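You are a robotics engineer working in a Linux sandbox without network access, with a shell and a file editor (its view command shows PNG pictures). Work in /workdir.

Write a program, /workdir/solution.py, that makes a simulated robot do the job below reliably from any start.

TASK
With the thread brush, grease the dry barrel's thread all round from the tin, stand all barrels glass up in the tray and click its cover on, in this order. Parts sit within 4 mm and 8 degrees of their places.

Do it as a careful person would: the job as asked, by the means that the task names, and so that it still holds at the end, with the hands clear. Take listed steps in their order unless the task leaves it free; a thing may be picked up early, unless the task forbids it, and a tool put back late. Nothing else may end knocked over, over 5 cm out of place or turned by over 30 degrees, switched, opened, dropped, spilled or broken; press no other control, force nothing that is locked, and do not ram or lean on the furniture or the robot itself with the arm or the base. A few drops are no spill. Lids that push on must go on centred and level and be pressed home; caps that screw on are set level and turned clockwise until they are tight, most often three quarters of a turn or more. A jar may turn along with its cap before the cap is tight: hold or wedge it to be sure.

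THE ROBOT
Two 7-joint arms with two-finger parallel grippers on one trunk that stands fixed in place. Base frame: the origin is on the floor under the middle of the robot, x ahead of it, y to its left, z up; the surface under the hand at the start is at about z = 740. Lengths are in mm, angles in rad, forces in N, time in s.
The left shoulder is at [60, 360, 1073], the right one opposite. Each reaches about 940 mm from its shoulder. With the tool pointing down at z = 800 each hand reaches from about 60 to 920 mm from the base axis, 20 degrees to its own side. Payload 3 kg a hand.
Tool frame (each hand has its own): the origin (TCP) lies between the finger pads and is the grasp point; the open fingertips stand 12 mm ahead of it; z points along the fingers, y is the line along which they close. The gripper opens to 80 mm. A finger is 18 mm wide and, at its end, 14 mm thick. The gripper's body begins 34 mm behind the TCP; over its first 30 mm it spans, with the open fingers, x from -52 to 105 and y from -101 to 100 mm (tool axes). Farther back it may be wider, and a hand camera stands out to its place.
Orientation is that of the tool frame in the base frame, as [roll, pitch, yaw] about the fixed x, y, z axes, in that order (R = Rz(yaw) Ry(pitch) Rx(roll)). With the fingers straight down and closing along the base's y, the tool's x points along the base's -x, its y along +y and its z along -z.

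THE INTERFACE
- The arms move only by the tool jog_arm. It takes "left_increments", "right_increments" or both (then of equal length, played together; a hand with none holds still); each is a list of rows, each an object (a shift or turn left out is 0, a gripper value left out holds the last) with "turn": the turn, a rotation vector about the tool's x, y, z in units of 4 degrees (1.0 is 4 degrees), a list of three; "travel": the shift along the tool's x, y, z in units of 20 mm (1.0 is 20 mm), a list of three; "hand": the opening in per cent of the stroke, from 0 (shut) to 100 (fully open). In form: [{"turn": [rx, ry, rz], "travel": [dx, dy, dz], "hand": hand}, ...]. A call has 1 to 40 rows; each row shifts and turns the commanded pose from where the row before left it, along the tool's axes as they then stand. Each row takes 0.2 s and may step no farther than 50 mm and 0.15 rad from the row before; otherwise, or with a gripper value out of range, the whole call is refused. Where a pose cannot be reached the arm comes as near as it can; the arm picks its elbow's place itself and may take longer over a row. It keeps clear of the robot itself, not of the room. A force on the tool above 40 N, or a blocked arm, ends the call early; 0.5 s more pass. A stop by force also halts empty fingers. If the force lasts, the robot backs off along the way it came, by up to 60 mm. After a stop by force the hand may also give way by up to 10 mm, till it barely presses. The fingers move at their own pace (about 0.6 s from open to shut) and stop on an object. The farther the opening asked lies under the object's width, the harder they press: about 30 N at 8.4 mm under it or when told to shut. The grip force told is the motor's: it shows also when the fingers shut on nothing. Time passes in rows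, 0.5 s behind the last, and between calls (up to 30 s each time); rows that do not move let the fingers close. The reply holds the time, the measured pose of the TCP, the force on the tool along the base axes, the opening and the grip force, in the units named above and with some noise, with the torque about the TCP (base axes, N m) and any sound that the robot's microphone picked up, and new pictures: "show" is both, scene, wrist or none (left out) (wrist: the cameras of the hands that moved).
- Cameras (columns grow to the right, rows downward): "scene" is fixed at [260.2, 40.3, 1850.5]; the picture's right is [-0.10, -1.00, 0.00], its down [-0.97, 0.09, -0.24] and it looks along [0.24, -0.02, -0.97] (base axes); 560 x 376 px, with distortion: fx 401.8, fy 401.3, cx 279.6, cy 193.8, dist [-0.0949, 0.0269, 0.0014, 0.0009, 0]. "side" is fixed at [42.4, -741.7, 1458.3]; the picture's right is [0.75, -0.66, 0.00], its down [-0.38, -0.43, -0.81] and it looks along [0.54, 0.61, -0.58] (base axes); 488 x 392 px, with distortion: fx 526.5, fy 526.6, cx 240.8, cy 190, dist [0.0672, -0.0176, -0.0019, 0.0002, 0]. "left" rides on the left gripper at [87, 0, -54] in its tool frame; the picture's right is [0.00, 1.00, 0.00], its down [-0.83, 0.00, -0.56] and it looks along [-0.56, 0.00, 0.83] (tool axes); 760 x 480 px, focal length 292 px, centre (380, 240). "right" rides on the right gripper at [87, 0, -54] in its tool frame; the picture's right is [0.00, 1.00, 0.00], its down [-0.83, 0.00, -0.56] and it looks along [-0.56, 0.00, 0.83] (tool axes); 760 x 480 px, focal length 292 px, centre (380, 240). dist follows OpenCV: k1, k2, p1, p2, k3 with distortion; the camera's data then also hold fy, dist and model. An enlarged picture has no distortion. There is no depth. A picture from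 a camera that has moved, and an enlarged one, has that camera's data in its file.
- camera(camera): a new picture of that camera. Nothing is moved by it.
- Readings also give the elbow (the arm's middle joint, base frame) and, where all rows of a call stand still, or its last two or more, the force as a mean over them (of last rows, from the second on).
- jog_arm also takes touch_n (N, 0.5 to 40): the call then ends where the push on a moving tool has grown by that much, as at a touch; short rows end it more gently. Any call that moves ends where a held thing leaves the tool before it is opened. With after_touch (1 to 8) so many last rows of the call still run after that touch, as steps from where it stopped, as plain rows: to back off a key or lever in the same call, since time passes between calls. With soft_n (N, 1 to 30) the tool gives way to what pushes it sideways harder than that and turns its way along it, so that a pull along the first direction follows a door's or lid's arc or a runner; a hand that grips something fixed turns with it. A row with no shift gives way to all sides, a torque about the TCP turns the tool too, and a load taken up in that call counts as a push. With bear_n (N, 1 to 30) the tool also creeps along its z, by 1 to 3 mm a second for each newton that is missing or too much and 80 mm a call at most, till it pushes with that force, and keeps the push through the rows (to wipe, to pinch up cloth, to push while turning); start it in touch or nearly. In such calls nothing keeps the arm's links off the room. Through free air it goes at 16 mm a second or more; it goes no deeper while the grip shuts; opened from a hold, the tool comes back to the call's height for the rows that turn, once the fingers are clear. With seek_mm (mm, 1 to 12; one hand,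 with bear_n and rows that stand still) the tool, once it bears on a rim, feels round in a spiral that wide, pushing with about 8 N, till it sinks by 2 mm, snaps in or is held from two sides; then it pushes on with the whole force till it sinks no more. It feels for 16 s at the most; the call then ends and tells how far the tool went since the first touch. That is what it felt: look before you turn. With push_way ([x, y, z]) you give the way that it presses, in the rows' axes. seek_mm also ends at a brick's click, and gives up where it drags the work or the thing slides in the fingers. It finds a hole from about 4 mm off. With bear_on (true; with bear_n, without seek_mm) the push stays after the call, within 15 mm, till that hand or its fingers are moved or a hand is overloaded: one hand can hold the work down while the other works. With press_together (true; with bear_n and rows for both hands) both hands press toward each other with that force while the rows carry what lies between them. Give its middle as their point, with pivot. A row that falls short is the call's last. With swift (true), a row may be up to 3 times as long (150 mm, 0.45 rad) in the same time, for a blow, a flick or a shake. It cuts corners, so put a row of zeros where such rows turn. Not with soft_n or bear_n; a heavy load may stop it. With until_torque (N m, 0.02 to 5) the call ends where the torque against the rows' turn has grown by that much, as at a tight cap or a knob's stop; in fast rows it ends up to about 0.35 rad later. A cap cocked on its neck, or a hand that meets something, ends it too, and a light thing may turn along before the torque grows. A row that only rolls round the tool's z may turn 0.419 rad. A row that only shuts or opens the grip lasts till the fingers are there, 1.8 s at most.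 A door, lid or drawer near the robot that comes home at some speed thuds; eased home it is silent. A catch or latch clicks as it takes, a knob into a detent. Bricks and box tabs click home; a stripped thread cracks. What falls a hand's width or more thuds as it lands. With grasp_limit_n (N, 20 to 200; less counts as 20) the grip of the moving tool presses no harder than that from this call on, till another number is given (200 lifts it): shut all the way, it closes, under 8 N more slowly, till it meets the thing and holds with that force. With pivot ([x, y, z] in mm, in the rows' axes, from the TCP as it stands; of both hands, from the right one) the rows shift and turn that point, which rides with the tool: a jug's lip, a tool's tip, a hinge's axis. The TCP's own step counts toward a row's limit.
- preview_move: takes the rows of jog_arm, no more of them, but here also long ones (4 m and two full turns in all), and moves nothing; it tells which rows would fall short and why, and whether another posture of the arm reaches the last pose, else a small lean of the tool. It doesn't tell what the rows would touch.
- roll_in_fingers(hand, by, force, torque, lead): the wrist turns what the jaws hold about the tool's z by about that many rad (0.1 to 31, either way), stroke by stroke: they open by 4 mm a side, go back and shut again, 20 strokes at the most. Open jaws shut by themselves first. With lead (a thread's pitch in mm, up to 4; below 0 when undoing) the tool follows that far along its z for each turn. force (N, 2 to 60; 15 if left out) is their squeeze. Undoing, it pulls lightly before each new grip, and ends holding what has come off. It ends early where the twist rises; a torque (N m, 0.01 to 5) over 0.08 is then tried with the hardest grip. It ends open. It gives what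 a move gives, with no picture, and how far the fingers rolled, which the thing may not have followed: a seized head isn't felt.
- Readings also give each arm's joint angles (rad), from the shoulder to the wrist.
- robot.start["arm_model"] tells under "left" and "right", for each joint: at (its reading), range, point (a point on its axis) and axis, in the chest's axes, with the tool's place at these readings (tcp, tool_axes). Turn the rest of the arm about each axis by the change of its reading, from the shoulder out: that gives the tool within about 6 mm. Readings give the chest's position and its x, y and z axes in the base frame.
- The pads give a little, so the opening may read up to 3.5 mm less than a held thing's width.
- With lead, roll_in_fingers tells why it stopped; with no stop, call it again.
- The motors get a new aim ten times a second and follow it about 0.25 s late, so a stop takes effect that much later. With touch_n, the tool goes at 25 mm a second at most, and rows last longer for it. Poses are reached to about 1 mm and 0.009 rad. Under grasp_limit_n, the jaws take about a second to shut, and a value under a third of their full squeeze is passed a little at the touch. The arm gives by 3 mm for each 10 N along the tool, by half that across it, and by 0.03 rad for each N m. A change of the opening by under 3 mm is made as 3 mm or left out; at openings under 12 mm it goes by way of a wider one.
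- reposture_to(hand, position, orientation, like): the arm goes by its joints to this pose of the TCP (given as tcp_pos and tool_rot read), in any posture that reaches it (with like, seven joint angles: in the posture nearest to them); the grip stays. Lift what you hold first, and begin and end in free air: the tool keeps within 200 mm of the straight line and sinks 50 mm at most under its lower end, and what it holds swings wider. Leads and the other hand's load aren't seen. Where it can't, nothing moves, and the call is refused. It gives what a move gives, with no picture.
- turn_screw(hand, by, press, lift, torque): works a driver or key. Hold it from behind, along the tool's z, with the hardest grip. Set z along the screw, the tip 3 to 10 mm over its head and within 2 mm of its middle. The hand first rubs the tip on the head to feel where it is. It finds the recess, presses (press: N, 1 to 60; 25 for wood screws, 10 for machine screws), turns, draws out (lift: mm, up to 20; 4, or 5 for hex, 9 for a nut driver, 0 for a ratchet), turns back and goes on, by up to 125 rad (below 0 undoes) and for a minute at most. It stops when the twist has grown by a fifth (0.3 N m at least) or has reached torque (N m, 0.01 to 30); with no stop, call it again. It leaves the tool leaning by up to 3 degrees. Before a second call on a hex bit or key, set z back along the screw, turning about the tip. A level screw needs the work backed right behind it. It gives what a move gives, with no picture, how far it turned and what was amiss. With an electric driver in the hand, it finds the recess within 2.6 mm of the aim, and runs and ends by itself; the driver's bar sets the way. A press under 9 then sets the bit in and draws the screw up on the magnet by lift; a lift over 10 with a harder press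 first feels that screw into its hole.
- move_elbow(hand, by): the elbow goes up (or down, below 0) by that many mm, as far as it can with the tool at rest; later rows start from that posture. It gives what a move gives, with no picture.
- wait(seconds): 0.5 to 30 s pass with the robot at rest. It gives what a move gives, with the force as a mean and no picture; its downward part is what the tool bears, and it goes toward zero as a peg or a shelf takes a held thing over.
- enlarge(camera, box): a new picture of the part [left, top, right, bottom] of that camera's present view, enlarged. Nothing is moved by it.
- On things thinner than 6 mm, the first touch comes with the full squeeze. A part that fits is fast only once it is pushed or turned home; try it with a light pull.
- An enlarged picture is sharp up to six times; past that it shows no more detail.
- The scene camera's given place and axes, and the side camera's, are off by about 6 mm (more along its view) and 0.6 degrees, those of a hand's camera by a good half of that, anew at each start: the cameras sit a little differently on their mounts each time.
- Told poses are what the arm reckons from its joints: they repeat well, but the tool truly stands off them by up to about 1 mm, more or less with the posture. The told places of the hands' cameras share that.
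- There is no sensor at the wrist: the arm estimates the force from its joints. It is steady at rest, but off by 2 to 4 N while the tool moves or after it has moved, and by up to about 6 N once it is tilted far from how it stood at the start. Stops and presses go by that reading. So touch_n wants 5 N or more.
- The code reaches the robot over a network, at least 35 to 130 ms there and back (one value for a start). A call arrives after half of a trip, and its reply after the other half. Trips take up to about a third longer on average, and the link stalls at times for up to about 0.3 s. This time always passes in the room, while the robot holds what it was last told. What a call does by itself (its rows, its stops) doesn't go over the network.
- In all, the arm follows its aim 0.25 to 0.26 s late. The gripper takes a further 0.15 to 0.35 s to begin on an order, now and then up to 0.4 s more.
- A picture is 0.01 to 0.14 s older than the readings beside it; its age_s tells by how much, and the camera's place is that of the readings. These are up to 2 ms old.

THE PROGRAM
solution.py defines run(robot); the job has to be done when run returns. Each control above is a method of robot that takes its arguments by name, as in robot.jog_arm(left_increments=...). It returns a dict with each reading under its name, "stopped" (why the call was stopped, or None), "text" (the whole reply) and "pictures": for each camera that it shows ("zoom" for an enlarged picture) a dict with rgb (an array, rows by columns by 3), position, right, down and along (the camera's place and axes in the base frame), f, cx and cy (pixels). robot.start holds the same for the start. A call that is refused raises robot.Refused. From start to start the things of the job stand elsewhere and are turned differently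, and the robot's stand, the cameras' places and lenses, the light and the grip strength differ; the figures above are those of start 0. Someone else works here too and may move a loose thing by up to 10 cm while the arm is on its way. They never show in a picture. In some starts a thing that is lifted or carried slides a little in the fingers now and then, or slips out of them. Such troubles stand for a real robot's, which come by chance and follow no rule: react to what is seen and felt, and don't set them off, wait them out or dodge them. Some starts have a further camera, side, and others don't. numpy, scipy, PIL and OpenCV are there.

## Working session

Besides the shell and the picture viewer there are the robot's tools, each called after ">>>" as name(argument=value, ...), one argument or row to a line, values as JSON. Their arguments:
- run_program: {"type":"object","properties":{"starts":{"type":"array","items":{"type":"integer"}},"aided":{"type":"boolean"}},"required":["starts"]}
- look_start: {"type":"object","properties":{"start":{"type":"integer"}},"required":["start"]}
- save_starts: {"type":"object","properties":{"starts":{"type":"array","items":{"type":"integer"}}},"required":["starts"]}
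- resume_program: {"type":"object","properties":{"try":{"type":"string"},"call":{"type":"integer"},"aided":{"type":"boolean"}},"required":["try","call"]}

Start 0 reads:
t: 0.0
left_tcp_pos: [585.2, 364.8, 1083.8]
left_tool_rot: [3.141, 0.0, -3.141]
left_wrist_force: [0.0, 0.0, 0.0]
left_moment: [0.0, 0.0, 0.0]
left_gripper_width: 79.9
left_finger_force: 0.1
left_joint angles: [-0.005, -0.077, -0.005, 2.126, 0.0, 1.093, -0.009]
left_elbow: [118.0, 361.0, 1393.8]
right_tcp_pos: [616.7, -133.5, 1071.3]
right_tool_rot: [3.141, 0.0, 3.141]
right_wrist_force: [0.0, 0.0, 0.0]
right_moment: [0.0, 0.0, 0.0]
right_gripper_width: 79.9
right_finger_force: 0.1
right_joint angles: [0.291, 0.161, 0.101, 1.864, -0.017, 1.119, 0.398]
right_elbow: [184.1, -313.8, 1372.1]
chest position: [0.1, 0.1, 1072.9]
chest axes: [[1.0, -0.0002, 0.0], [0.0002, 1.0, 0.0], [0.0, 0.0, 1.0]]
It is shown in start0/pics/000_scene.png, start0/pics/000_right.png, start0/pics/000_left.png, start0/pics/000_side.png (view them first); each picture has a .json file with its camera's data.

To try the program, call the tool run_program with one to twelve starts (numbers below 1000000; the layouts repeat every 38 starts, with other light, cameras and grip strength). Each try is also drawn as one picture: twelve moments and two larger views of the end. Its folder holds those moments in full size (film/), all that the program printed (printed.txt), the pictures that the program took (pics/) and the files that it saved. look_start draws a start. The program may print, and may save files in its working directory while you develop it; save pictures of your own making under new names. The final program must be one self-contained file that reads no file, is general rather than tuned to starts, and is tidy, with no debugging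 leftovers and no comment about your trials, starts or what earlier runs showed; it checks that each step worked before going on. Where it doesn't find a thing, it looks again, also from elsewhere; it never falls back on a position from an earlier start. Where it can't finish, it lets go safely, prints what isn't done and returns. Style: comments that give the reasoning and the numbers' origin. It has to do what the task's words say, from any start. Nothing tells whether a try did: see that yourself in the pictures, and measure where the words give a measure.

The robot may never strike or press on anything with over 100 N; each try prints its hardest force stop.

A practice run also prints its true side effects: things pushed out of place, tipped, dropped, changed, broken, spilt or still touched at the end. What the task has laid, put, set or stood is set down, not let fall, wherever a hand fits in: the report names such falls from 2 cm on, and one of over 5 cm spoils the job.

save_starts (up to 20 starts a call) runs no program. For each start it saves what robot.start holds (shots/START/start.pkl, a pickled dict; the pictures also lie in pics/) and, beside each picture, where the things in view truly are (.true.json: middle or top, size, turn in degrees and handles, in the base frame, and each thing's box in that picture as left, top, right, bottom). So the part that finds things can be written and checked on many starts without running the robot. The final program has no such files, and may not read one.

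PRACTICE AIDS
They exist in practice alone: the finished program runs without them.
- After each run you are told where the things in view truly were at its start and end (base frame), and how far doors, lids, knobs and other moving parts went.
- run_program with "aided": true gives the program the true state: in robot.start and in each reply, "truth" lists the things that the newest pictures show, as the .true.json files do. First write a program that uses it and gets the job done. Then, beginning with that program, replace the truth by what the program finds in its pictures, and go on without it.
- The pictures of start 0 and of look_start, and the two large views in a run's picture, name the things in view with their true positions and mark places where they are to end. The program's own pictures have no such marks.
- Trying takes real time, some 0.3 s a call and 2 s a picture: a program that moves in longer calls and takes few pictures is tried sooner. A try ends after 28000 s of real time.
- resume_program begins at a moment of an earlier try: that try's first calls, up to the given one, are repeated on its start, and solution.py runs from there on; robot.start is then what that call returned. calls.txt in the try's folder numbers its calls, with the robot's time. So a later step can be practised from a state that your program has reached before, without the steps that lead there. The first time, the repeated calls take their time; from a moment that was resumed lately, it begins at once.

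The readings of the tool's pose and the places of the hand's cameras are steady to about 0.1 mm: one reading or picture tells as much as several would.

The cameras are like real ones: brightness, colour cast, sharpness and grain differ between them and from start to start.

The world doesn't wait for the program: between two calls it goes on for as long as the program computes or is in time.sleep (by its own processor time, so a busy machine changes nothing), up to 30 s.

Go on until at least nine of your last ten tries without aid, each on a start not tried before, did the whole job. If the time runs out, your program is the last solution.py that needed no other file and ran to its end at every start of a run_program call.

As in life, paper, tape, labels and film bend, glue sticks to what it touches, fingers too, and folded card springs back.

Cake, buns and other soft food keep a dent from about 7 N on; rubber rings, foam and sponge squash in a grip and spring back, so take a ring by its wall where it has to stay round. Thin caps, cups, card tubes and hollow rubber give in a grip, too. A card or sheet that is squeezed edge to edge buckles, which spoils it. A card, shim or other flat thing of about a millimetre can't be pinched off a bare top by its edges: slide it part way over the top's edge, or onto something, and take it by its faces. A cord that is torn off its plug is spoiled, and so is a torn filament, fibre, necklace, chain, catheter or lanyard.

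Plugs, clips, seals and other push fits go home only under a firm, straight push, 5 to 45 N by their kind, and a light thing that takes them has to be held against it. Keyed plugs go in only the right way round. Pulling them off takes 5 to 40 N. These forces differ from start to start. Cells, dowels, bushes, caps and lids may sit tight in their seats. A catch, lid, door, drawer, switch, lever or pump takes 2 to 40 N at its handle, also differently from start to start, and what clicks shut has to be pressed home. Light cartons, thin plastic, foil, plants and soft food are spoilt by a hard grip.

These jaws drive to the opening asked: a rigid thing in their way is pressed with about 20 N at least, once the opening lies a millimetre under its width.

```bash
cd /workdir; ls -laR . | head -60; nproc; free -g; python3 -V
```

```text
.:
total 16
drwxr-xr-x  4 agent agent 4096 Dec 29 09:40 .
drwxr-xr-x 22 root  root  4096 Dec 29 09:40 ..
drwxr-xr-x  2 agent agent 4096 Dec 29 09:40 pics
drwxr-xr-x  3 agent agent 4096 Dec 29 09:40 start0

./pics:
total 8
drwxr-xr-x 2 agent agent 4096 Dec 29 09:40 .
drwxr-xr-x 4 agent agent 4096 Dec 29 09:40 ..

./start0:
total 12
drwxr-xr-x 3 agent agent 4096 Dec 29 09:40 .
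drwxr-xr-x 4 agent agent 4096 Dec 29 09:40 ..
drwxr-xr-x 2 agent agent 4096 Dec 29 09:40 pics

./start0/pics:
total 1632
drwxr-xr-x 2 agent agent   4096 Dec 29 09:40 .
drwxr-xr-x 3 agent agent   4096 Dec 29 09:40 ..
-rw-r--r-- 1 agent agent    193 Jan  1  1970 000_left.json
-rw-r--r-- 1 agent agent 492680 Jan  1  1970 000_left.png
-rw-r--r-- 1 agent agent    193 Jan  1  1970 000_right.json
-rw-r--r-- 1 agent agent 578623 Jan  1  1970 000_right.png
-rw-r--r-- 1 agent agent    273 Jan  1  1970 000_scene.json
-rw-r--r-- 1 agent agent 289533 Jan  1  1970 000_scene.png
-rw-r--r-- 1 agent agent    272 Jan  1  1970 000_side.json
-rw-r--r-- 1 agent agent 278296 Jan  1  1970 000_side.png
2
               total        used        free      shared  buff/cache   available
Mem:               3           0           3           0           0           3
Swap:              0           0           0
Python 3.13.15
```

View /workdir/start0/pics/000_scene.png

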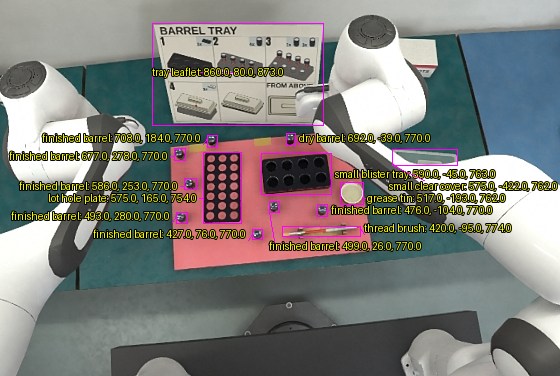

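View /workdir/start0/pics/000_right.png

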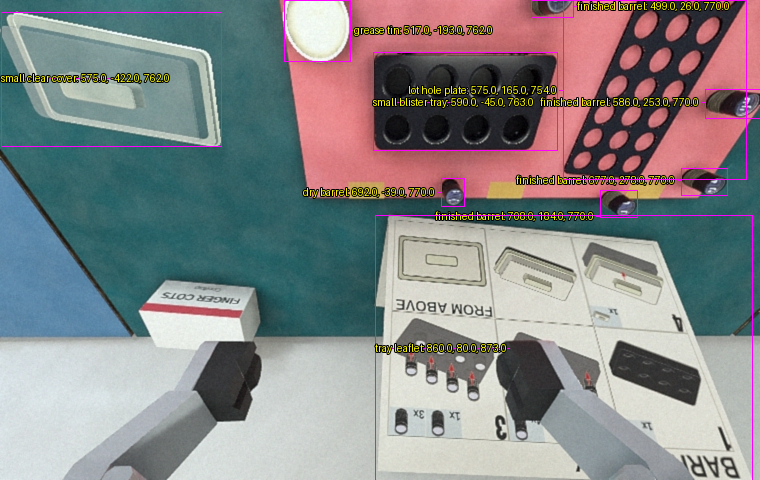

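View /workdir/start0/pics/000_left.png

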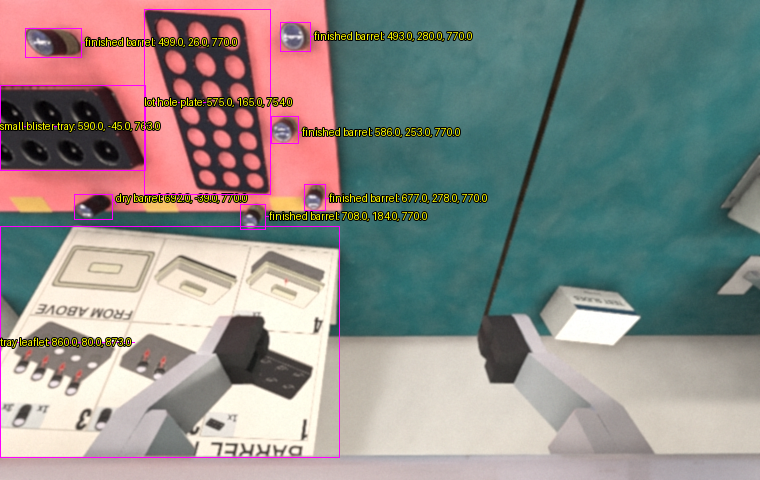

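View /workdir/start0/pics/000_side.png

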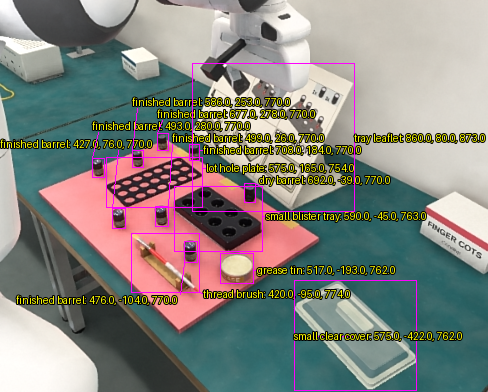

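>>> save_starts(
  starts=[0,1,2,3,4,5,6,7,8,9,10,11,12,13,14,15,16,17,18,19],
)

```text
shots/0: start.pkl, pics/000_scene.true.json, pics/000_right.true.json, pics/000_left.true.json, pics/000_side.true.json
shots/1: start.pkl, pics/000_scene.true.json, pics/000_right.true.json, pics/000_left.true.json, pics/000_side.true.json
shots/2: start.pkl, pics/000_scene.true.json, pics/000_right.true.json, pics/000_left.true.json, pics/000_side.true.json
shots/3: start.pkl, pics/000_scene.true.json, pics/000_right.true.json, pics/000_left.true.json, pics/000_side.true.json
shots/4: start.pkl, pics/000_scene.true.json, pics/000_right.true.json, pics/000_left.true.json, pics/000_side.true.json
shots/5: start.pkl, pics/000_scene.true.json, pics/000_right.true.json, pics/000_left.true.json, pics/000_side.true.json
shots/6: start.pkl, pics/000_scene.true.json, pics/000_right.true.json, pics/000_left.true.json, pics/000_side.true.json
shots/7: start.pkl, pics/000_scene.true.json, pics/000_right.true.json, pics/000_left.true.json, pics/000_side.true.json
shots/8: start.pkl, pics/000_scene.true.json, pics/000_right.true.json, pics/000_left.true.json, pics/000_side.true.json
shots/9: start.pkl, pics/000_scene.true.json, pics/000_right.true.json, pics/000_left.true.json, pics/000_side.true.json
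shots/10: start.pkl, pics/000_scene.true.json, pics/000_right.true.json, pics/000_left.true.json, pics/000_side.true.json
shots/11: start.pkl, pics/000_scene.true.json, pics/000_right.true.json, pics/000_left.true.json, pics/000_side.true.json
shots/12: start.pkl, pics/000_scene.true.json, pics/000_right.true.json, pics/000_left.true.json, pics/000_side.true.json
shots/13: start.pkl, pics/000_scene.true.json, pics/000_right.true.json, pics/000_left.true.json, pics/000_side.true.json
shots/14: start.pkl, pics/000_scene.true.json, pics/000_right.true.json, pics/000_left.true.json, pics/000_side.true.json
shots/15: start.pkl, pics/000_scene.true.json, pics/000_right.true.json, pics/000_left.true.json, pics/000_side.true.json
shots/16: start.pkl, pics/000_scene.true.json, pics/000_right.true.json, pics/000_left.true.json, pics/000_side.true.json
shots/17: start.pkl, pics/000_scene.true.json, pics/000_right.true.json, pics/000_left.true.json, pics/000_side.true.json
shots/18: start.pkl, pics/000_scene.true.json, pics/000_right.true.json, pics/000_left.true.json, pics/000_side.true.json
shots/19: start.pkl, pics/000_scene.true.json, pics/000_right.true.json, pics/000_left.true.json, pics/000_side.true.json
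```

```bash
cd /workdir; cat start0/pics/*.json; ls shots shots/0 shots/0/pics; pip list 2>/dev/null
```

```text
{"position": [498.4, 364.7, 1138.1], "right": [-0.0008, 1.0, -0.0015], "down": [0.827, 0.0015, 0.5621], "along": [0.5621, -0.0008, -0.827], "f": 292.1, "cx": 380.0, "cy": 240.0, "age_s": 0.033}{"position": [529.3, -134.0, 1125.2], "right": [-0.0005, 1.0, -0.0008], "down": [0.827, 0.0009, 0.5622], "along": [0.5622, -0.0004, -0.827], "f": 292.1, "cx": 380.0, "cy": 240.0, "age_s": 0.02}{"position": [260.2, 40.3, 1850.5], "right": [-0.0977, -0.9952, 0.0], "down": [-0.966, 0.0948, -0.2405], "along": [0.2394, -0.0235, -0.9706], "f": 401.8, "cx": 279.6, "cy": 193.8, "fy": 401.3, "dist": [-0.0949, 0.0269, 0.0014, 0.0009, 0], "model": "radial", "age_s": 0.038}{"position": [42.4, -741.7, 1458.3], "right": [0.7486, -0.663, 0.0], "down": [-0.3846, -0.4343, -0.8145], "along": [0.54, 0.6098, -0.5802], "f": 526.5, "cx": 240.8, "cy": 190.0, "fy": 526.6, "dist": [0.0672, -0.0176, -0.0019, 0.0002, 0], "model": "radial", "age_s": 0.043}shots:
0
1
10
11
12
13
14
15
16
17
18
19
2
3
4
5
6
7
8
9

shots/0:
pics
start.pkl

shots/0/pics:
000_left.json
000_left.png
000_left.true.json
000_right.json
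000_right.png
000_right.true.json
000_scene.json
000_scene.png
000_scene.true.json
000_side.json
000_side.png
000_side.true.json
```

```bash
cd /workdir; cat shots/0/pics/000_scene.true.json; echo; python3 -c "
import pickle
d=pickle.load(open('shots/0/start.pkl','rb'))
for k,v in d.items():
    if k=='pictures':
        for c,p in v.items(): print(c,{a:(b if a!='rgb' else b.shape) for a,b in p.items()})
    else: print(k,':',v)
"; python3 -c "import cv2,scipy,numpy,PIL;print(cv2.__version__,scipy.__version__,numpy.__version__,PIL.__version__)"
```

```text
{"time_s": 0.0, "things": [{"name": "thread brush", "centre": [420.0, -95.0, 774.0], "size": [210.0, 9.0, 8.0], "yaw": 90.0, "tilt": 0, "foot_top_z": [769.0, 779.0], "box": [282, 226, 360, 236]}, {"name": "dry barrel", "centre": [692.0, -39.0, 770.0], "size": [24.0, 24.0, 36.0], "yaw": -128.0, "tilt": 0, "foot_top_z": [752.0, 788.0], "box": [286, 133, 295, 145]}, {"name": "small blister tray", "centre": [590.0, -45.0, 763.0], "size": [188.0, 98.0, 22.0], "yaw": -90.0, "tilt": 0, "foot_top_z": [752.0, 774.0], "box": [261, 153, 331, 194]}, {"name": "finished barrel", "centre": [427.0, 76.0, 770.0], "size": [24.0, 24.0, 36.0], "yaw": 19.0, "tilt": 0, "foot_top_z": [752.0, 788.0], "box": [252, 229, 262, 239]}, {"name": "finished barrel", "centre": [493.0, 280.0, 770.0], "size": [24.0, 24.0, 36.0], "yaw": -170.0, "tilt": 0, "foot_top_z": [752.0, 788.0], "box": [176, 212, 187, 223]}, {"name": "finished barrel", "centre": [499.0, 26.0, 770.0], "size": [24.0, 24.0, 36.0], "yaw": -10.0, "tilt": 0, "foot_top_z": [752.0, 788.0], "box": [269, 201, 279, 212]}, {"name": "finished barrel", "centre": [677.0, 278.0, 770.0], "size": [24.0, 24.0, 36.0], "yaw": -40.0, "tilt": 0, "foot_top_z": [752.0, 788.0], "box": [174, 148, 185, 160]},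 {"name": "finished barrel", "centre": [476.0, -104.0, 770.0], "size": [24.0, 24.0, 36.0], "yaw": -99.0, "tilt": 0, "foot_top_z": [752.0, 788.0], "box": [317, 204, 327, 216]}, {"name": "finished barrel", "centre": [708.0, 184.0, 770.0], "size": [24.0, 24.0, 36.0], "yaw": -34.0, "tilt": 0, "foot_top_z": [752.0, 788.0], "box": [207, 135, 217, 147]}, {"name": "finished barrel", "centre": [586.0, 253.0, 770.0], "size": [24.0, 24.0, 36.0], "yaw": -30.0, "tilt": 0, "foot_top_z": [752.0, 788.0], "box": [184, 178, 196, 189]}, {"name": "small clear cover", "centre": [575.0, -422.0, 762.0], "size": [195.0, 105.0, 45.0], "yaw": 80.0, "tilt": 0, "foot_top_z": [740.0, 785.0], "box": [392, 149, 457, 165]}, {"name": "grease tin", "centre": [517.0, -193.0, 762.0], "size": [61.0, 61.0, 20.0], "yaw": -81.0, "tilt": 0, "foot_top_z": [752.0, 772.0], "box": [340, 182, 363, 204]}, {"name": "lot hole plate", "centre": [575.0, 165.0, 754.0], "size": [103.0, 205.0, 4.0], "yaw": -94.0, "tilt": 0, "foot_top_z": [752.0, 756.0], "box": [203, 152, 241, 223]}, {"name": "tray leaflet", "centre": [860.0, 80.0, 873.0], "size": [420.0, 193.0, 265.0], "yaw": -96.0, "tilt": 0, "foot_top_z": [740.0, 1005.0], "box": [152, 23, 323, 125]}]}
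stopped : None
text : t: 0.0
left_tcp_pos: [585.2, 364.8, 1083.8]
left_tool_rot: [3.141, 0.0, -3.141]
left_wrist_force: [0.0, 0.0, 0.0]
left_moment: [0.0, 0.0, 0.0]
left_gripper_width: 79.9
left_finger_force: 0.1
left_joint angles: [-0.005, -0.077, -0.005, 2.126, 0.0, 1.093, -0.009]
left_elbow: [118.0, 361.0, 1393.8]
right_tcp_pos: [616.7, -133.5, 1071.3]
right_tool_rot: [3.141, 0.0, 3.141]
right_wrist_force: [0.0, 0.0, 0.0]
right_moment: [0.0, 0.0, 0.0]
right_gripper_width: 79.9
right_finger_force: 0.1
right_joint angles: [0.291, 0.161, 0.101, 1.864, -0.017, 1.119, 0.398]
right_elbow: [184.1, -313.8, 1372.1]
chest position: [0.1, 0.1, 1072.9]
chest axes: [[1.0, -0.0002, 0.0], [0.0002, 1.0, 0.0], [0.0, 0.0, 1.0]]
t : 0.0
left_tcp_pos : [585.2, 364.8, 1083.8]
left_tool_rot : [3.141, 0.0, -3.141]
left_wrist_force : [0.0, 0.0, 0.0]
left_moment : [0.0, 0.0, 0.0]
left_gripper_width : 79.9
left_finger_force : 0.1
left_joint angles : [-0.005, -0.077, -0.005, 2.126, 0.0, 1.093, -0.009]
left_elbow : [118.0, 361.0, 1393.8]
right_tcp_pos : [616.7, -133.5, 1071.3]
right_tool_rot : [3.141, 0.0, 3.141]
right_wrist_force : [0.0, 0.0, 0.0]
right_moment : [0.0, 0.0, 0.0]
right_gripper_width : 79.9
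right_finger_force : 0.1
right_joint angles : [0.291, 0.161, 0.101, 1.864, -0.017, 1.119, 0.398]
right_elbow : [184.1, -313.8, 1372.1]
chest position : [0.1, 0.1, 1072.9]
chest axes : [[1.0, -0.0002, 0.0], [0.0002, 1.0, 0.0], [0.0, 0.0, 1.0]]
scene {'position': array([ 260.2,   40.3, 1850.5]), 'right': array([-0.0977, -0.9952,  0.    ]), 'down': array([-0.966 ,  0.0948, -0.2405]), 'along': array([ 0.2394, -0.0235, -0.9706]), 'f': 401.8, 'cx': 279.6, 'cy': 193.8, 'fy': 401.3, 'dist': array([-0.0949,  0.0269,  0.0014,  0.0009,  0.    ]), 'model': 'radial', 'age_s': 0.038, 'rgb': (376, 560, 3)}
right {'position': array([ 529.3, -134. , 1125.2]), 'right': array([-5.e-04,  1.e+00, -8.e-04]), 'down': array([0.827 , 0.0009, 0.5622]), 'along': array([ 5.622e-01, -4.000e-04, -8.270e-01]), 'f': 292.1, 'cx': 380.0, 'cy': 240.0, 'age_s': 0.02, 'rgb': (480, 760, 3)}
left {'position': array([ 498.4,  364.7, 1138.1]), 'right': array([-8.0e-04,  1.0e+00, -1.5e-03]), 'down': array([0.827 , 0.0015, 0.5621]), 'along': array([ 5.621e-01, -8.000e-04, -8.270e-01]), 'f': 292.1, 'cx': 380.0, 'cy': 240.0, 'age_s': 0.033, 'rgb': (480, 760, 3)}
side {'position': array([  42.4, -741.7, 1458.3]), 'right': array([ 0.7486, -0.663 ,  0.    ]), 'down': array([-0.3846, -0.4343, -0.8145]), 'along': array([ 0.54  ,  0.6098, -0.5802]), 'f': 526.5, 'cx': 240.8, 'cy': 190.0, 'fy': 526.6, 'dist': array([ 0.0672, -0.0176, -0.0019,  0.0002,  0.    ]), 'model': 'radial', 'age_s': 0.043, 'rgb': (392, 488, 3)}
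arm_model : {'left': {'at': [-0.00489, -0.0761, -0.00471, 2.12546, 0.00035, 1.09258, -0.00873], 'range': [[-2.86234, 2.86234], [-1.72788, 1.72788], [-2.86234, 2.86234], [0.10472, 3.03687], [-2.86234, 2.86234], [-0.57596, 3.12414], [-3.64774, 2.07694]], 'point': [[60.0, 360.0, 0.0], [60.0, 360.0, 0.0], [36.0, 359.9, 315.1], [118.2, 360.7, 321.4], [497.1, 364.2, 217.7], [497.1, 364.2, 217.7], [585.0, 365.0, 110.7]], 'axis': [[0.0, 0.0, -1.0], [-0.0048, 1.0, 0.0], [0.076, 0.0004, -0.9971], [-0.0095, 1.0, -0.0004], [-0.8876, -0.0082, 0.4605], [-0.0096, 1.0, -0.0006], [0.0004, 0.0006, 1.0]], 'slides': [False, False, False, False, False, False, False], 'tcp': [585.0, 364.9, 10.7], 'tool_axes': [[-1.0, -0.0009, 0.0004], [-0.0009, 1.0, -0.0006], [-0.0004, -0.0006, -1.0]]}, 'right': {'at': [0.29147, 0.16074, 0.10088, 1.86331, -0.01815, 1.11858, 0.39863], 'range': [[-2.86234, 2.86234], [-1.72788, 1.72788], [-2.86234, 2.86234], [0.10472, 3.03687], [-2.86234, 2.86234], [-0.57596, 3.12414], [-3.64774, 2.07694]], 'point': [[60.0, -360.0, 0.0], [60.0, -360.0, 0.0], [108.4, -345.5, 311.9], [183.7, -314.2, 298.8], [535.7, -167.4, 205.1], [535.7, -167.4, 205.1], [616.8, -133.3, 98.1]], 'axis': [[0.0, 0.0, 1.0], [-0.2874, 0.9578, 0.0], [0.1533, 0.046, 0.9871], [-0.3811, 0.9244, 0.0161], [0.8288, 0.3493, -0.4372], [-0.3885, 0.9215, -0.0001], [-0.0001, -0.0002, -1.0]], 'slides': [False, False, False, False, False, False, False], 'tcp': [616.8, -133.3, -1.9], 'tool_axes': [[-1.0, -0.0004, 0.0001], [-0.0004, 1.0, -0.0002], [-0.0001, -0.0002, -1.0]]}}
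4.12.0 1.16.1 2.3.5 12.3.0
```

>>> save_starts(
  starts=[20,21,22,23,24,25,26,27,28,29,30,31,32,33,34,35,36,37],
)

```text
shots/20: start.pkl, pics/000_scene.true.json, pics/000_right.true.json, pics/000_left.true.json, pics/000_side.true.json
shots/21: start.pkl, pics/000_scene.true.json, pics/000_right.true.json, pics/000_left.true.json, pics/000_side.true.json
shots/22: start.pkl, pics/000_scene.true.json, pics/000_right.true.json, pics/000_left.true.json, pics/000_side.true.json
shots/23: start.pkl, pics/000_scene.true.json, pics/000_right.true.json, pics/000_left.true.json, pics/000_side.true.json
shots/24: start.pkl, pics/000_scene.true.json, pics/000_right.true.json, pics/000_left.true.json, pics/000_side.true.json
shots/25: start.pkl, pics/000_scene.true.json, pics/000_right.true.json, pics/000_left.true.json, pics/000_side.true.json
shots/26: start.pkl, pics/000_scene.true.json, pics/000_right.true.json, pics/000_left.true.json, pics/000_side.true.json
shots/27: start.pkl, pics/000_scene.true.json, pics/000_right.true.json, pics/000_left.true.json, pics/000_side.true.json
shots/28: start.pkl, pics/000_scene.true.json, pics/000_right.true.json, pics/000_left.true.json, pics/000_side.true.json
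shots/29: start.pkl, pics/000_scene.true.json, pics/000_right.true.json, pics/000_left.true.json, pics/000_side.true.json
shots/30: start.pkl, pics/000_scene.true.json, pics/000_right.true.json, pics/000_left.true.json, pics/000_side.true.json
shots/31: start.pkl, pics/000_scene.true.json, pics/000_right.true.json, pics/000_left.true.json, pics/000_side.true.json
shots/32: start.pkl, pics/000_scene.true.json, pics/000_right.true.json, pics/000_left.true.json, pics/000_side.true.json
shots/33: start.pkl, pics/000_scene.true.json, pics/000_right.true.json, pics/000_left.true.json, pics/000_side.true.json
shots/34: start.pkl, pics/000_scene.true.json, pics/000_right.true.json, pics/000_left.true.json, pics/000_side.true.json
shots/35: start.pkl, pics/000_scene.true.json, pics/000_right.true.json, pics/000_left.true.json, pics/000_side.true.json
shots/36: start.pkl, pics/000_scene.true.json, pics/000_right.true.json, pics/000_left.true.json, pics/000_side.true.json
shots/37: start.pkl, pics/000_scene.true.json, pics/000_right.true.json, pics/000_left.true.json, pics/000_side.true.json
```

```bash
cd /workdir; cat > lay.py <<'E'
import json,glob,pickle,sys
def things(s):
    out={}
    for c in ['scene','side','left','right']:
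        try: d=json.load(open(f'shots/{s}/pics/000_{c}.true.json'))
        except: continue
        for t in d['things']:
            out[(t['name'],tuple(t['centre']))]=t
    return list(out.values())
if __name__=='__main__':
  for s in range(38):
    d=pickle.load(open(f'shots/{s}/start.pkl','rb'))
    print('---',s,d['left_tcp_pos'],d['right_tcp_pos'],d['chest position'],list(d['pictures']),d['pictures']['scene']['position'])
    th=things(s)
    fb=[tuple(int(x) for x in t['centre'][:2]) for t in th if t['name']=='finished barrel']
    for t in sorted(th,key=lambda t:t['name']):
        if t['name']!='finished barrel': print('   ',t['name'],[int(x) for x in t['centre']],[int(x) for x in t['size']],t['yaw'],t['tilt'],t['foot_top_z'],{k:v for k,v in t.items() if k not in('name','centre','size','yaw','tilt','foot_top_z','box')} or '')
    print('    fb',len(fb),fb,set((tuple(t['size']),t['tilt'],tuple(t['foot_top_z'])) for t in th if t['name']=='finished barrel'))
E
python3 lay.py > lay.txt; head -130 lay.txt
```

```text
--- 0 [585.2, 364.8, 1083.8] [616.7, -133.5, 1071.3] [0.1, 0.1, 1072.9] ['scene', 'right', 'left', 'side'] [ 260.2   40.3 1850.5]
    dry barrel [692, -39, 770] [24, 24, 36] -128.0 0 [752.0, 788.0] 
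    grease tin [517, -193, 762] [61, 61, 20] -81.0 0 [752.0, 772.0] 
    lot hole plate [575, 165, 754] [103, 205, 4] -94.0 0 [752.0, 756.0] 
    small blister tray [590, -45, 763] [188, 98, 22] -90.0 0 [752.0, 774.0] 
    small clear cover [575, -422, 762] [195, 105, 45] 80.0 0 [740.0, 785.0] 
    thread brush [420, -95, 774] [210, 9, 8] 90.0 0 [769.0, 779.0] 
    tray leaflet [860, 80, 873] [420, 193, 265] -96.0 0 [740.0, 1005.0] 
    fb 7 [(427, 76), (493, 280), (499, 26), (677, 278), (476, -104), (708, 184), (586, 253)] {((24.0, 24.0, 36.0), 0, (752.0, 788.0))}
--- 1 [478.9, 78.6, 1005.0] [461.2, -287.6, 994.7] [-0.0, 0.0, 1073.1] ['scene', 'right', 'left', 'side'] [ 424.7 -241.9 1830.2]
    dry barrel [508, -169, 770] [24, 24, 36] 128.0 0 [752.0, 788.0] 
    grease tin [654, -207, 762] [61, 61, 20] -96.0 0 [752.0, 772.0] 
    lot hole plate [725, 65, 754] [103, 205, 4] -94.0 0 [752.0, 756.0] 
    small blister tray [793, -234, 763] [188, 98, 22] -89.0 0 [752.0, 774.0] 
    small clear cover [734, -535, 762] [195, 105, 45] 94.0 0 [740.0, 785.0] 
    thread brush [570, -195, 774] [210, 9, 8] 90.0 0 [769.0, 779.0] 
    fb 7 [(667, -81), (577, -9), (770, 167), (787, -88), (561, 47), (816, 125), (736, -60)] {((24.0, 24.0, 36.0), 0, (752.0, 788.0))}
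--- 2 [463.1, 305.6, 1010.1] [560.9, -180.2, 995.7] [-0.1, 0.0, 1073.0] ['scene', 'right', 'left', 'side'] [ 335.5   -8.6 1851.2]
    dry barrel [738, 274, 770] [24, 24, 36] 45.0 0 [752.0, 788.0] 
    grease tin [640, -167, 762] [61, 61, 20] -106.0 0 [752.0, 772.0] 
    lot hole plate [675, 165, 754] [103, 205, 4] -94.0 0 [752.0, 756.0] 
    small blister tray [680, -12, 763] [188, 98, 22] 90.0 0 [752.0, 774.0] 
    small clear cover [589, -409, 762] [195, 105, 45] 107.0 0 [740.0, 785.0] 
    thread brush [520, -95, 774] [210, 9, 8] 90.0 0 [769.0, 779.0] 
    fb 7 [(526, 41), (599, 70), (552, 234), (658, 253), (588, 20), (777, 45), (770, -182)] {((24.0, 24.0, 36.0), 0, (752.0, 788.0))}
--- 3 [591.6, 206.7, 1034.0] [537.3, -362.4, 1051.9] [-0.1, 0.1, 1073.0] ['scene', 'right', 'left', 'side'] [ 165.2 -328.  2109.8]
    dry barrel [483, 95, 770] [24, 24, 36] -93.0 0 [752.0, 788.0] 
    grease tin [554, -241, 762] [61, 61, 20] -104.0 0 [752.0, 772.0] 
    lot hole plate [625, 65, 754] [103, 205, 4] -94.0 0 [752.0, 756.0] 
    small blister tray [672, -175, 763] [188, 98, 22] -84.0 0 [752.0, 774.0] 
    small clear cover [577, -460, 762] [195, 105, 45] -161.0 0 [740.0, 785.0] 
    thread brush [470, -195, 774] [210, 9, 8] 90.0 0 [769.0, 779.0] 
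    tray leaflet [905, -14, 873] [420, 193, 265] -87.0 0 [740.0, 1005.0] 
    fb 7 [(554, -52), (480, -52), (519, -150), (660, -20), (428, -131), (569, -105), (702, 168)] {((24.0, 24.0, 36.0), 0, (752.0, 788.0))}
--- 4 [514.8, 110.4, 1016.8] [421.2, -362.4, 998.3] [-0.2, 0.0, 1072.9] ['scene', 'right', 'left', 'side'] [ 403.4 -361.6 1749.7]
    dry barrel [447, -48, 770] [24, 24, 36] 58.0 0 [752.0, 788.0] 
    grease tin [590, -347, 762] [61, 61, 20] -93.0 0 [752.0, 772.0] 
    lot hole plate [625, 15, 754] [103, 205, 4] -94.0 0 [752.0, 756.0] 
    small blister tray [631, -184, 763] [188, 98, 22] 65.0 0 [752.0, 774.0] 
    small clear cover [509, -467, 762] [195, 105, 45] -8.0 0 [740.0, 785.0] 
    thread brush [470, -245, 774] [210, 9, 8] 90.0 0 [769.0, 779.0] 
    fb 7 [(442, 9), (504, -95), (718, 78), (758, -233), (589, 184), (509, -22), (663, 117)] {((24.0, 24.0, 36.0), 0, (752.0, 788.0)), ((24.0, 24.0, 36.0), 90, (735.0, 769.0))}
--- 5 [501.7, 327.1, 1096.8] [481.3, -63.0, 1045.2] [-0.0, -0.2, 1073.0] ['scene', 'right', 'left', 'side'] [ 423.9   44.6 1843. ]
    dry barrel [586, 93, 770] [24, 24, 36] -168.0 0 [752.0, 788.0] 
    grease tin [664, -85, 762] [61, 61, 20] -111.0 0 [752.0, 772.0] 
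    lot hole plate [725, 215, 754] [103, 205, 4] -94.0 0 [752.0, 756.0] 
    small blister tray [735, 59, 763] [188, 98, 22] 30.0 0 [752.0, 774.0] 
    small clear cover [855, -300, 762] [195, 105, 45] -7.0 0 [740.0, 785.0] 
    thread brush [570, -45, 774] [210, 9, 8] 90.0 0 [769.0, 779.0] 
    fb 7 [(816, 310), (547, 281), (545, 192), (891, 194), (582, 142), (710, 304), (800, -118)] {((24.0, 24.0, 36.0), 0, (752.0, 788.0)), ((24.0, 24.0, 36.0), 90, (736.0, 769.0))}
--- 6 [660.6, 193.1, 1090.4] [591.4, -317.9, 1051.0] [0.0, 0.1, 1073.0] ['scene', 'right', 'left', 'side'] [ 425.9 -302.  1841.1]
    dry barrel [625, -56, 770] [24, 24, 36] 154.0 0 [752.0, 788.0] 
    grease tin [632, -156, 762] [61, 61, 20] -106.0 0 [752.0, 772.0] 
    lot hole plate [725, 165, 754] [103, 205, 4] -94.0 0 [752.0, 756.0] 
    small blister tray [757, -60, 763] [188, 98, 22] -88.0 0 [752.0, 774.0] 
    small clear cover [669, -478, 762] [195, 105, 45] -69.0 0 [740.0, 785.0] 
    thread brush [570, -95, 774] [210, 9, 8] 90.0 0 [769.0, 779.0] 
    fb 7 [(626, 63), (810, 76), (546, 95), (840, -20), (670, -76), (635, -2), (785, 278)] {((24.0, 24.0, 36.0), 0, (752.0, 788.0))}
--- 7 [512.5, 279.1, 1084.6] [546.4, -246.2, 1100.7] [-0.2, 0.0, 1073.0] ['scene', 'right', 'left', 'side'] [ 182.1 -156.3 1783.9]
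    dry barrel [673, 225, 770] [24, 24, 36] -99.0 0 [752.0, 788.0] 
    grease tin [539, -235, 762] [61, 61, 20] -77.0 0 [752.0, 772.0] 
    lot hole plate [595, 127, 754] [103, 205, 4] -95.0 0 [752.0, 756.0] 
    small blister tray [647, -102, 763] [188, 98, 22] -94.0 0 [752.0, 774.0] 
    small clear cover [539, -446, 762] [195, 105, 45] 144.0 0 [740.0, 785.0] 
    thread brush [470, -145, 774] [210, 9, 8] 90.0 0 [769.0, 779.0] 
    fb 7 [(688, 32), (737, -64), (558, -81), (505, 197), (536, -29), (489, 24), (564, 237)] {((24.0, 24.0, 36.0), 0, (752.0, 788.0))}
--- 8 [522.4, 329.8, 1067.2] [631.4, -137.9, 1007.3] [-0.0, 0.1, 1073.0] ['scene', 'right', 'left', 'side'] [ 223.9 -133.  1788.6]
    dry barrel [662, 128, 770] [24, 24, 36] -121.0 0 [752.0, 788.0] 
    grease tin [547, -72, 762] [61, 61, 20] -95.0 0 [752.0, 772.0] 
    lot hole plate [625, 215, 754] [103, 205, 4] -94.0 0 [752.0, 756.0] 
    small blister tray [658, -4, 763] [188, 98, 22] 84.0 0 [752.0, 774.0] 
    small clear cover [647, -329, 762] [195, 105, 45] -172.0 0 [740.0, 785.0] 
    thread brush [470, -45, 774] [210, 9, 8] 90.0 0 [769.0, 779.0] 
    tray leaflet [905, 111, 873] [420, 193, 265] -96.0 0 [740.0, 1005.0] 
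    fb 7 [(516, -6), (563, 101), (651, 276), (571, 305), (466, 144), (647, 324), (463, 208)] {((24.0, 24.0, 36.0), 0, (752.0, 788.0))}
--- 9 [484.3, 172.9, 1023.4] [447.0, -269.5, 1027.4] [-0.1, 0.1, 1073.0] ['scene', 'right', 'left', 'side'] [ 420.4 -132.6 1816.4]
    dry barrel [743, -354, 758] [24, 24, 36] 139.0 0 [740.0, 776.0] 
    grease tin [587, -275, 762] [61, 61, 20] -81.0 0 [752.0, 772.0] 
    lot hole plate [675, 65, 754] [103, 205, 4] -94.0 0 [752.0, 756.0] 
    small blister tray [690, -145, 763] [188, 98, 22] -90.0 0 [752.0, 774.0] 
    small clear cover [635, -489, 762] [195, 105, 45] 151.0 0 [740.0, 785.0] 
    thread brush [520, -195, 774] [210, 9, 8] 90.0 0 [769.0, 779.0] 
    fb 7 [(594, -57), (653, -14), (766, 176), (617, 177), (500, 142), (501, 88), (749, -282)] {((24.0, 24.0, 36.0), 0, (752.0, 788.0))}
--- 10 [577.2, 293.3, 1044.4] [510.1, -269.0, 1089.7] [-0.0, 0.1, 1073.0] ['scene', 'right', 'left', 'side'] [ 439.   -82.5 1812.9]
    dry barrel [592, -30, 770] [24, 24, 36] 131.0 0 [752.0, 788.0] 
    grease tin [592, -190, 762] [61, 61, 20] -84.0 0 [752.0, 772.0] 
    lot hole plate [675, 165, 754] [103, 205, 4] -94.0 0 [752.0, 756.0] 
    small blister tray [695, -20, 763] [188, 98, 22] -90.0 0 [752.0, 774.0] 
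    small clear cover [664, -353, 762] [195, 105, 45] -162.0 0 [740.0, 785.0] 
    thread brush [520, -95, 774] [210, 9, 8] 90.0 0 [769.0, 779.0] 
    fb 7 [(497, 124), (802, 97), (771, -156), (779, 40), (476, 68), (784, -103), (678, -176)] {((24.0, 24.0, 36.0), 0, (752.0, 788.0))}
--- 11 [590.8, 367.1, 1080.4] [626.9, -226.4, 1043.5] [-0.2, 0.1, 1073.1] ['scene', 'right', 'left', 'side'] [ 651.9 -147.1 1910.3]
    dry barrel [565, 51, 770] [24, 24, 36] -100.0 0 [752.0, 788.0] 
    grease tin [605, -193, 762] [61, 61, 20] -93.0 0 [752.0, 772.0] 
    lot hole plate [625, 165, 754] [103, 205, 4] -94.0 0 [752.0, 756.0] 
    small blister tray [630, -56, 763] [188, 98, 22] 176.0 0 [752.0, 774.0] 
    small clear cover [769, -366, 762] [195, 105, 45] 99.0 0 [740.0, 785.0] 
    thread brush [470, -95, 774] [210, 9, 8] 90.0 0 [769.0, 779.0] 
    fb 7 [(643, 271), (568, 261), (457, 58), (689, 46), (448, 151), (735, 255), (699, -163)] {((24.0, 24.0, 36.0), 0, (752.0, 788.0))}
--- 12 [598.8, 147.9, 1015.8] [572.1, -237.9, 1015.2] [-0.1, 0.2, 1073.0] ['scene', 'right', 'left', 'side'] [ 300.7  -57.6 2239. ]
    dry barrel [687, 26, 770] [24, 24, 36] 25.0 0 [752.0, 788.0] 
    grease tin [517, -245, 762] [61, 61, 20] -89.0 0 [752.0, 772.0] 
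    lot hole plate [575, 115, 754] [103, 205, 4] -94.0 0 [752.0, 756.0] 
    small blister tray [568, -136, 763] [188, 98, 22] -174.0 0 [752.0, 774.0] 
    small clear cover [690, -416, 762] [195, 105, 45] 31.0 0 [740.0, 785.0] 
    thread brush [420, -145, 774] [210, 9, 8] 90.0 0 [769.0, 779.0] 
    tray leaflet [846, -25, 873] [420, 193, 265] -89.0 0 [740.0, 1005.0] 
    fb 7 [(423, 207), (526, -22), (654, 220), (394, 115), (628, -22), (412, 63), (401, 13)] {((24.0, 24.0, 36.0), 0, (752.0, 788.0))}
--- 13 [521.6, 174.5, 1079.3] [518.7, -273.6, 1045.8] [-0.0, -0.1, 1073.0] ['scene', 'right', 'left', 'side'] [ 162.1  -43.4 1751.1]
    dry barrel [365, -140, 770] [24, 24, 36] 4.0 0 [752.0, 788.0] 
    grease tin [482, -250, 762] [61, 61, 20] -91.0 0 [752.0, 772.0] 
    lot hole plate [544, 91, 754] [103, 205, 4] -95.0 0 [752.0, 756.0] 
    small blister tray [560, -85, 763] [188, 98, 22] -92.0 0 [752.0, 774.0] 
    small clear cover [563, -420, 762] [195, 105, 45] 177.0 0 [740.0, 785.0] 
    thread brush [420, -145, 774] [210, 9, 8] 90.0 0 [769.0, 779.0] 
    fb 7 [(608, 188), (675, -164), (398, 206), (474, -12), (401, 27), (430, 89), (639, -222)] {((24.0, 24.0, 36.0), 0, (752.0, 788.0))}
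--- 14 [552.6, 301.6, 1090.8] [552.6, -258.9, 1039.1] [0.1, -0.1, 1073.0] ['scene', 'right', 'left', 'side'] [ 435.7  116.4 1869. ]
    dry barrel [783, 4, 770] [24, 24, 36] -127.0 0 [752.0, 788.0] 
    grease tin [634, -117, 762] [61, 61, 20] -93.0 0 [752.0, 772.0] 
    lot hole plate [725, 215, 754] [103, 205, 4] -94.0 0 [752.0, 756.0] 
    small blister tray [765, -156, 763] [188, 98, 22] 72.0 0 [752.0, 774.0] 
    small clear cover [827, -385, 762] [195, 105, 45] -167.0 0 [740.0, 785.0] 
    thread brush [570, -45, 774] [210, 9, 8] 90.0 0 [769.0, 779.0] 
    fb 7 [(684, 304), (885, 187), (770, 320), (555, 112), (727, 6), (724, 109), (804, 110)] {((24.0, 24.0, 36.0), 0, (752.0, 788.0)), ((24.0, 24.0, 36.0), 90, (735.0, 769.0))}
--- 15 [522.5, 216.4, 1057.3] [596.2, -188.1, 1071.3] [-0.1, -0.1, 1073.2] ['scene', 'right', 'left', 'side'] [ 507.2  -80.1 1852.4]
    dry barrel [711, 62, 770] [24, 24, 36] 47.0 0 [752.0, 788.0] 
    grease tin [691, -185, 762] [61, 61, 20] -94.0 0 [752.0, 772.0] 
    lot hole plate [775, 165, 754] [103, 205, 4] -94.0 0 [752.0, 756.0] 
    small blister tray [766, -50, 763] [188, 98, 22] 18.0 0 [752.0, 774.0] 
    small clear cover [721, -438, 762] [195, 105, 45] 54.0 0 [740.0, 785.0] 
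```

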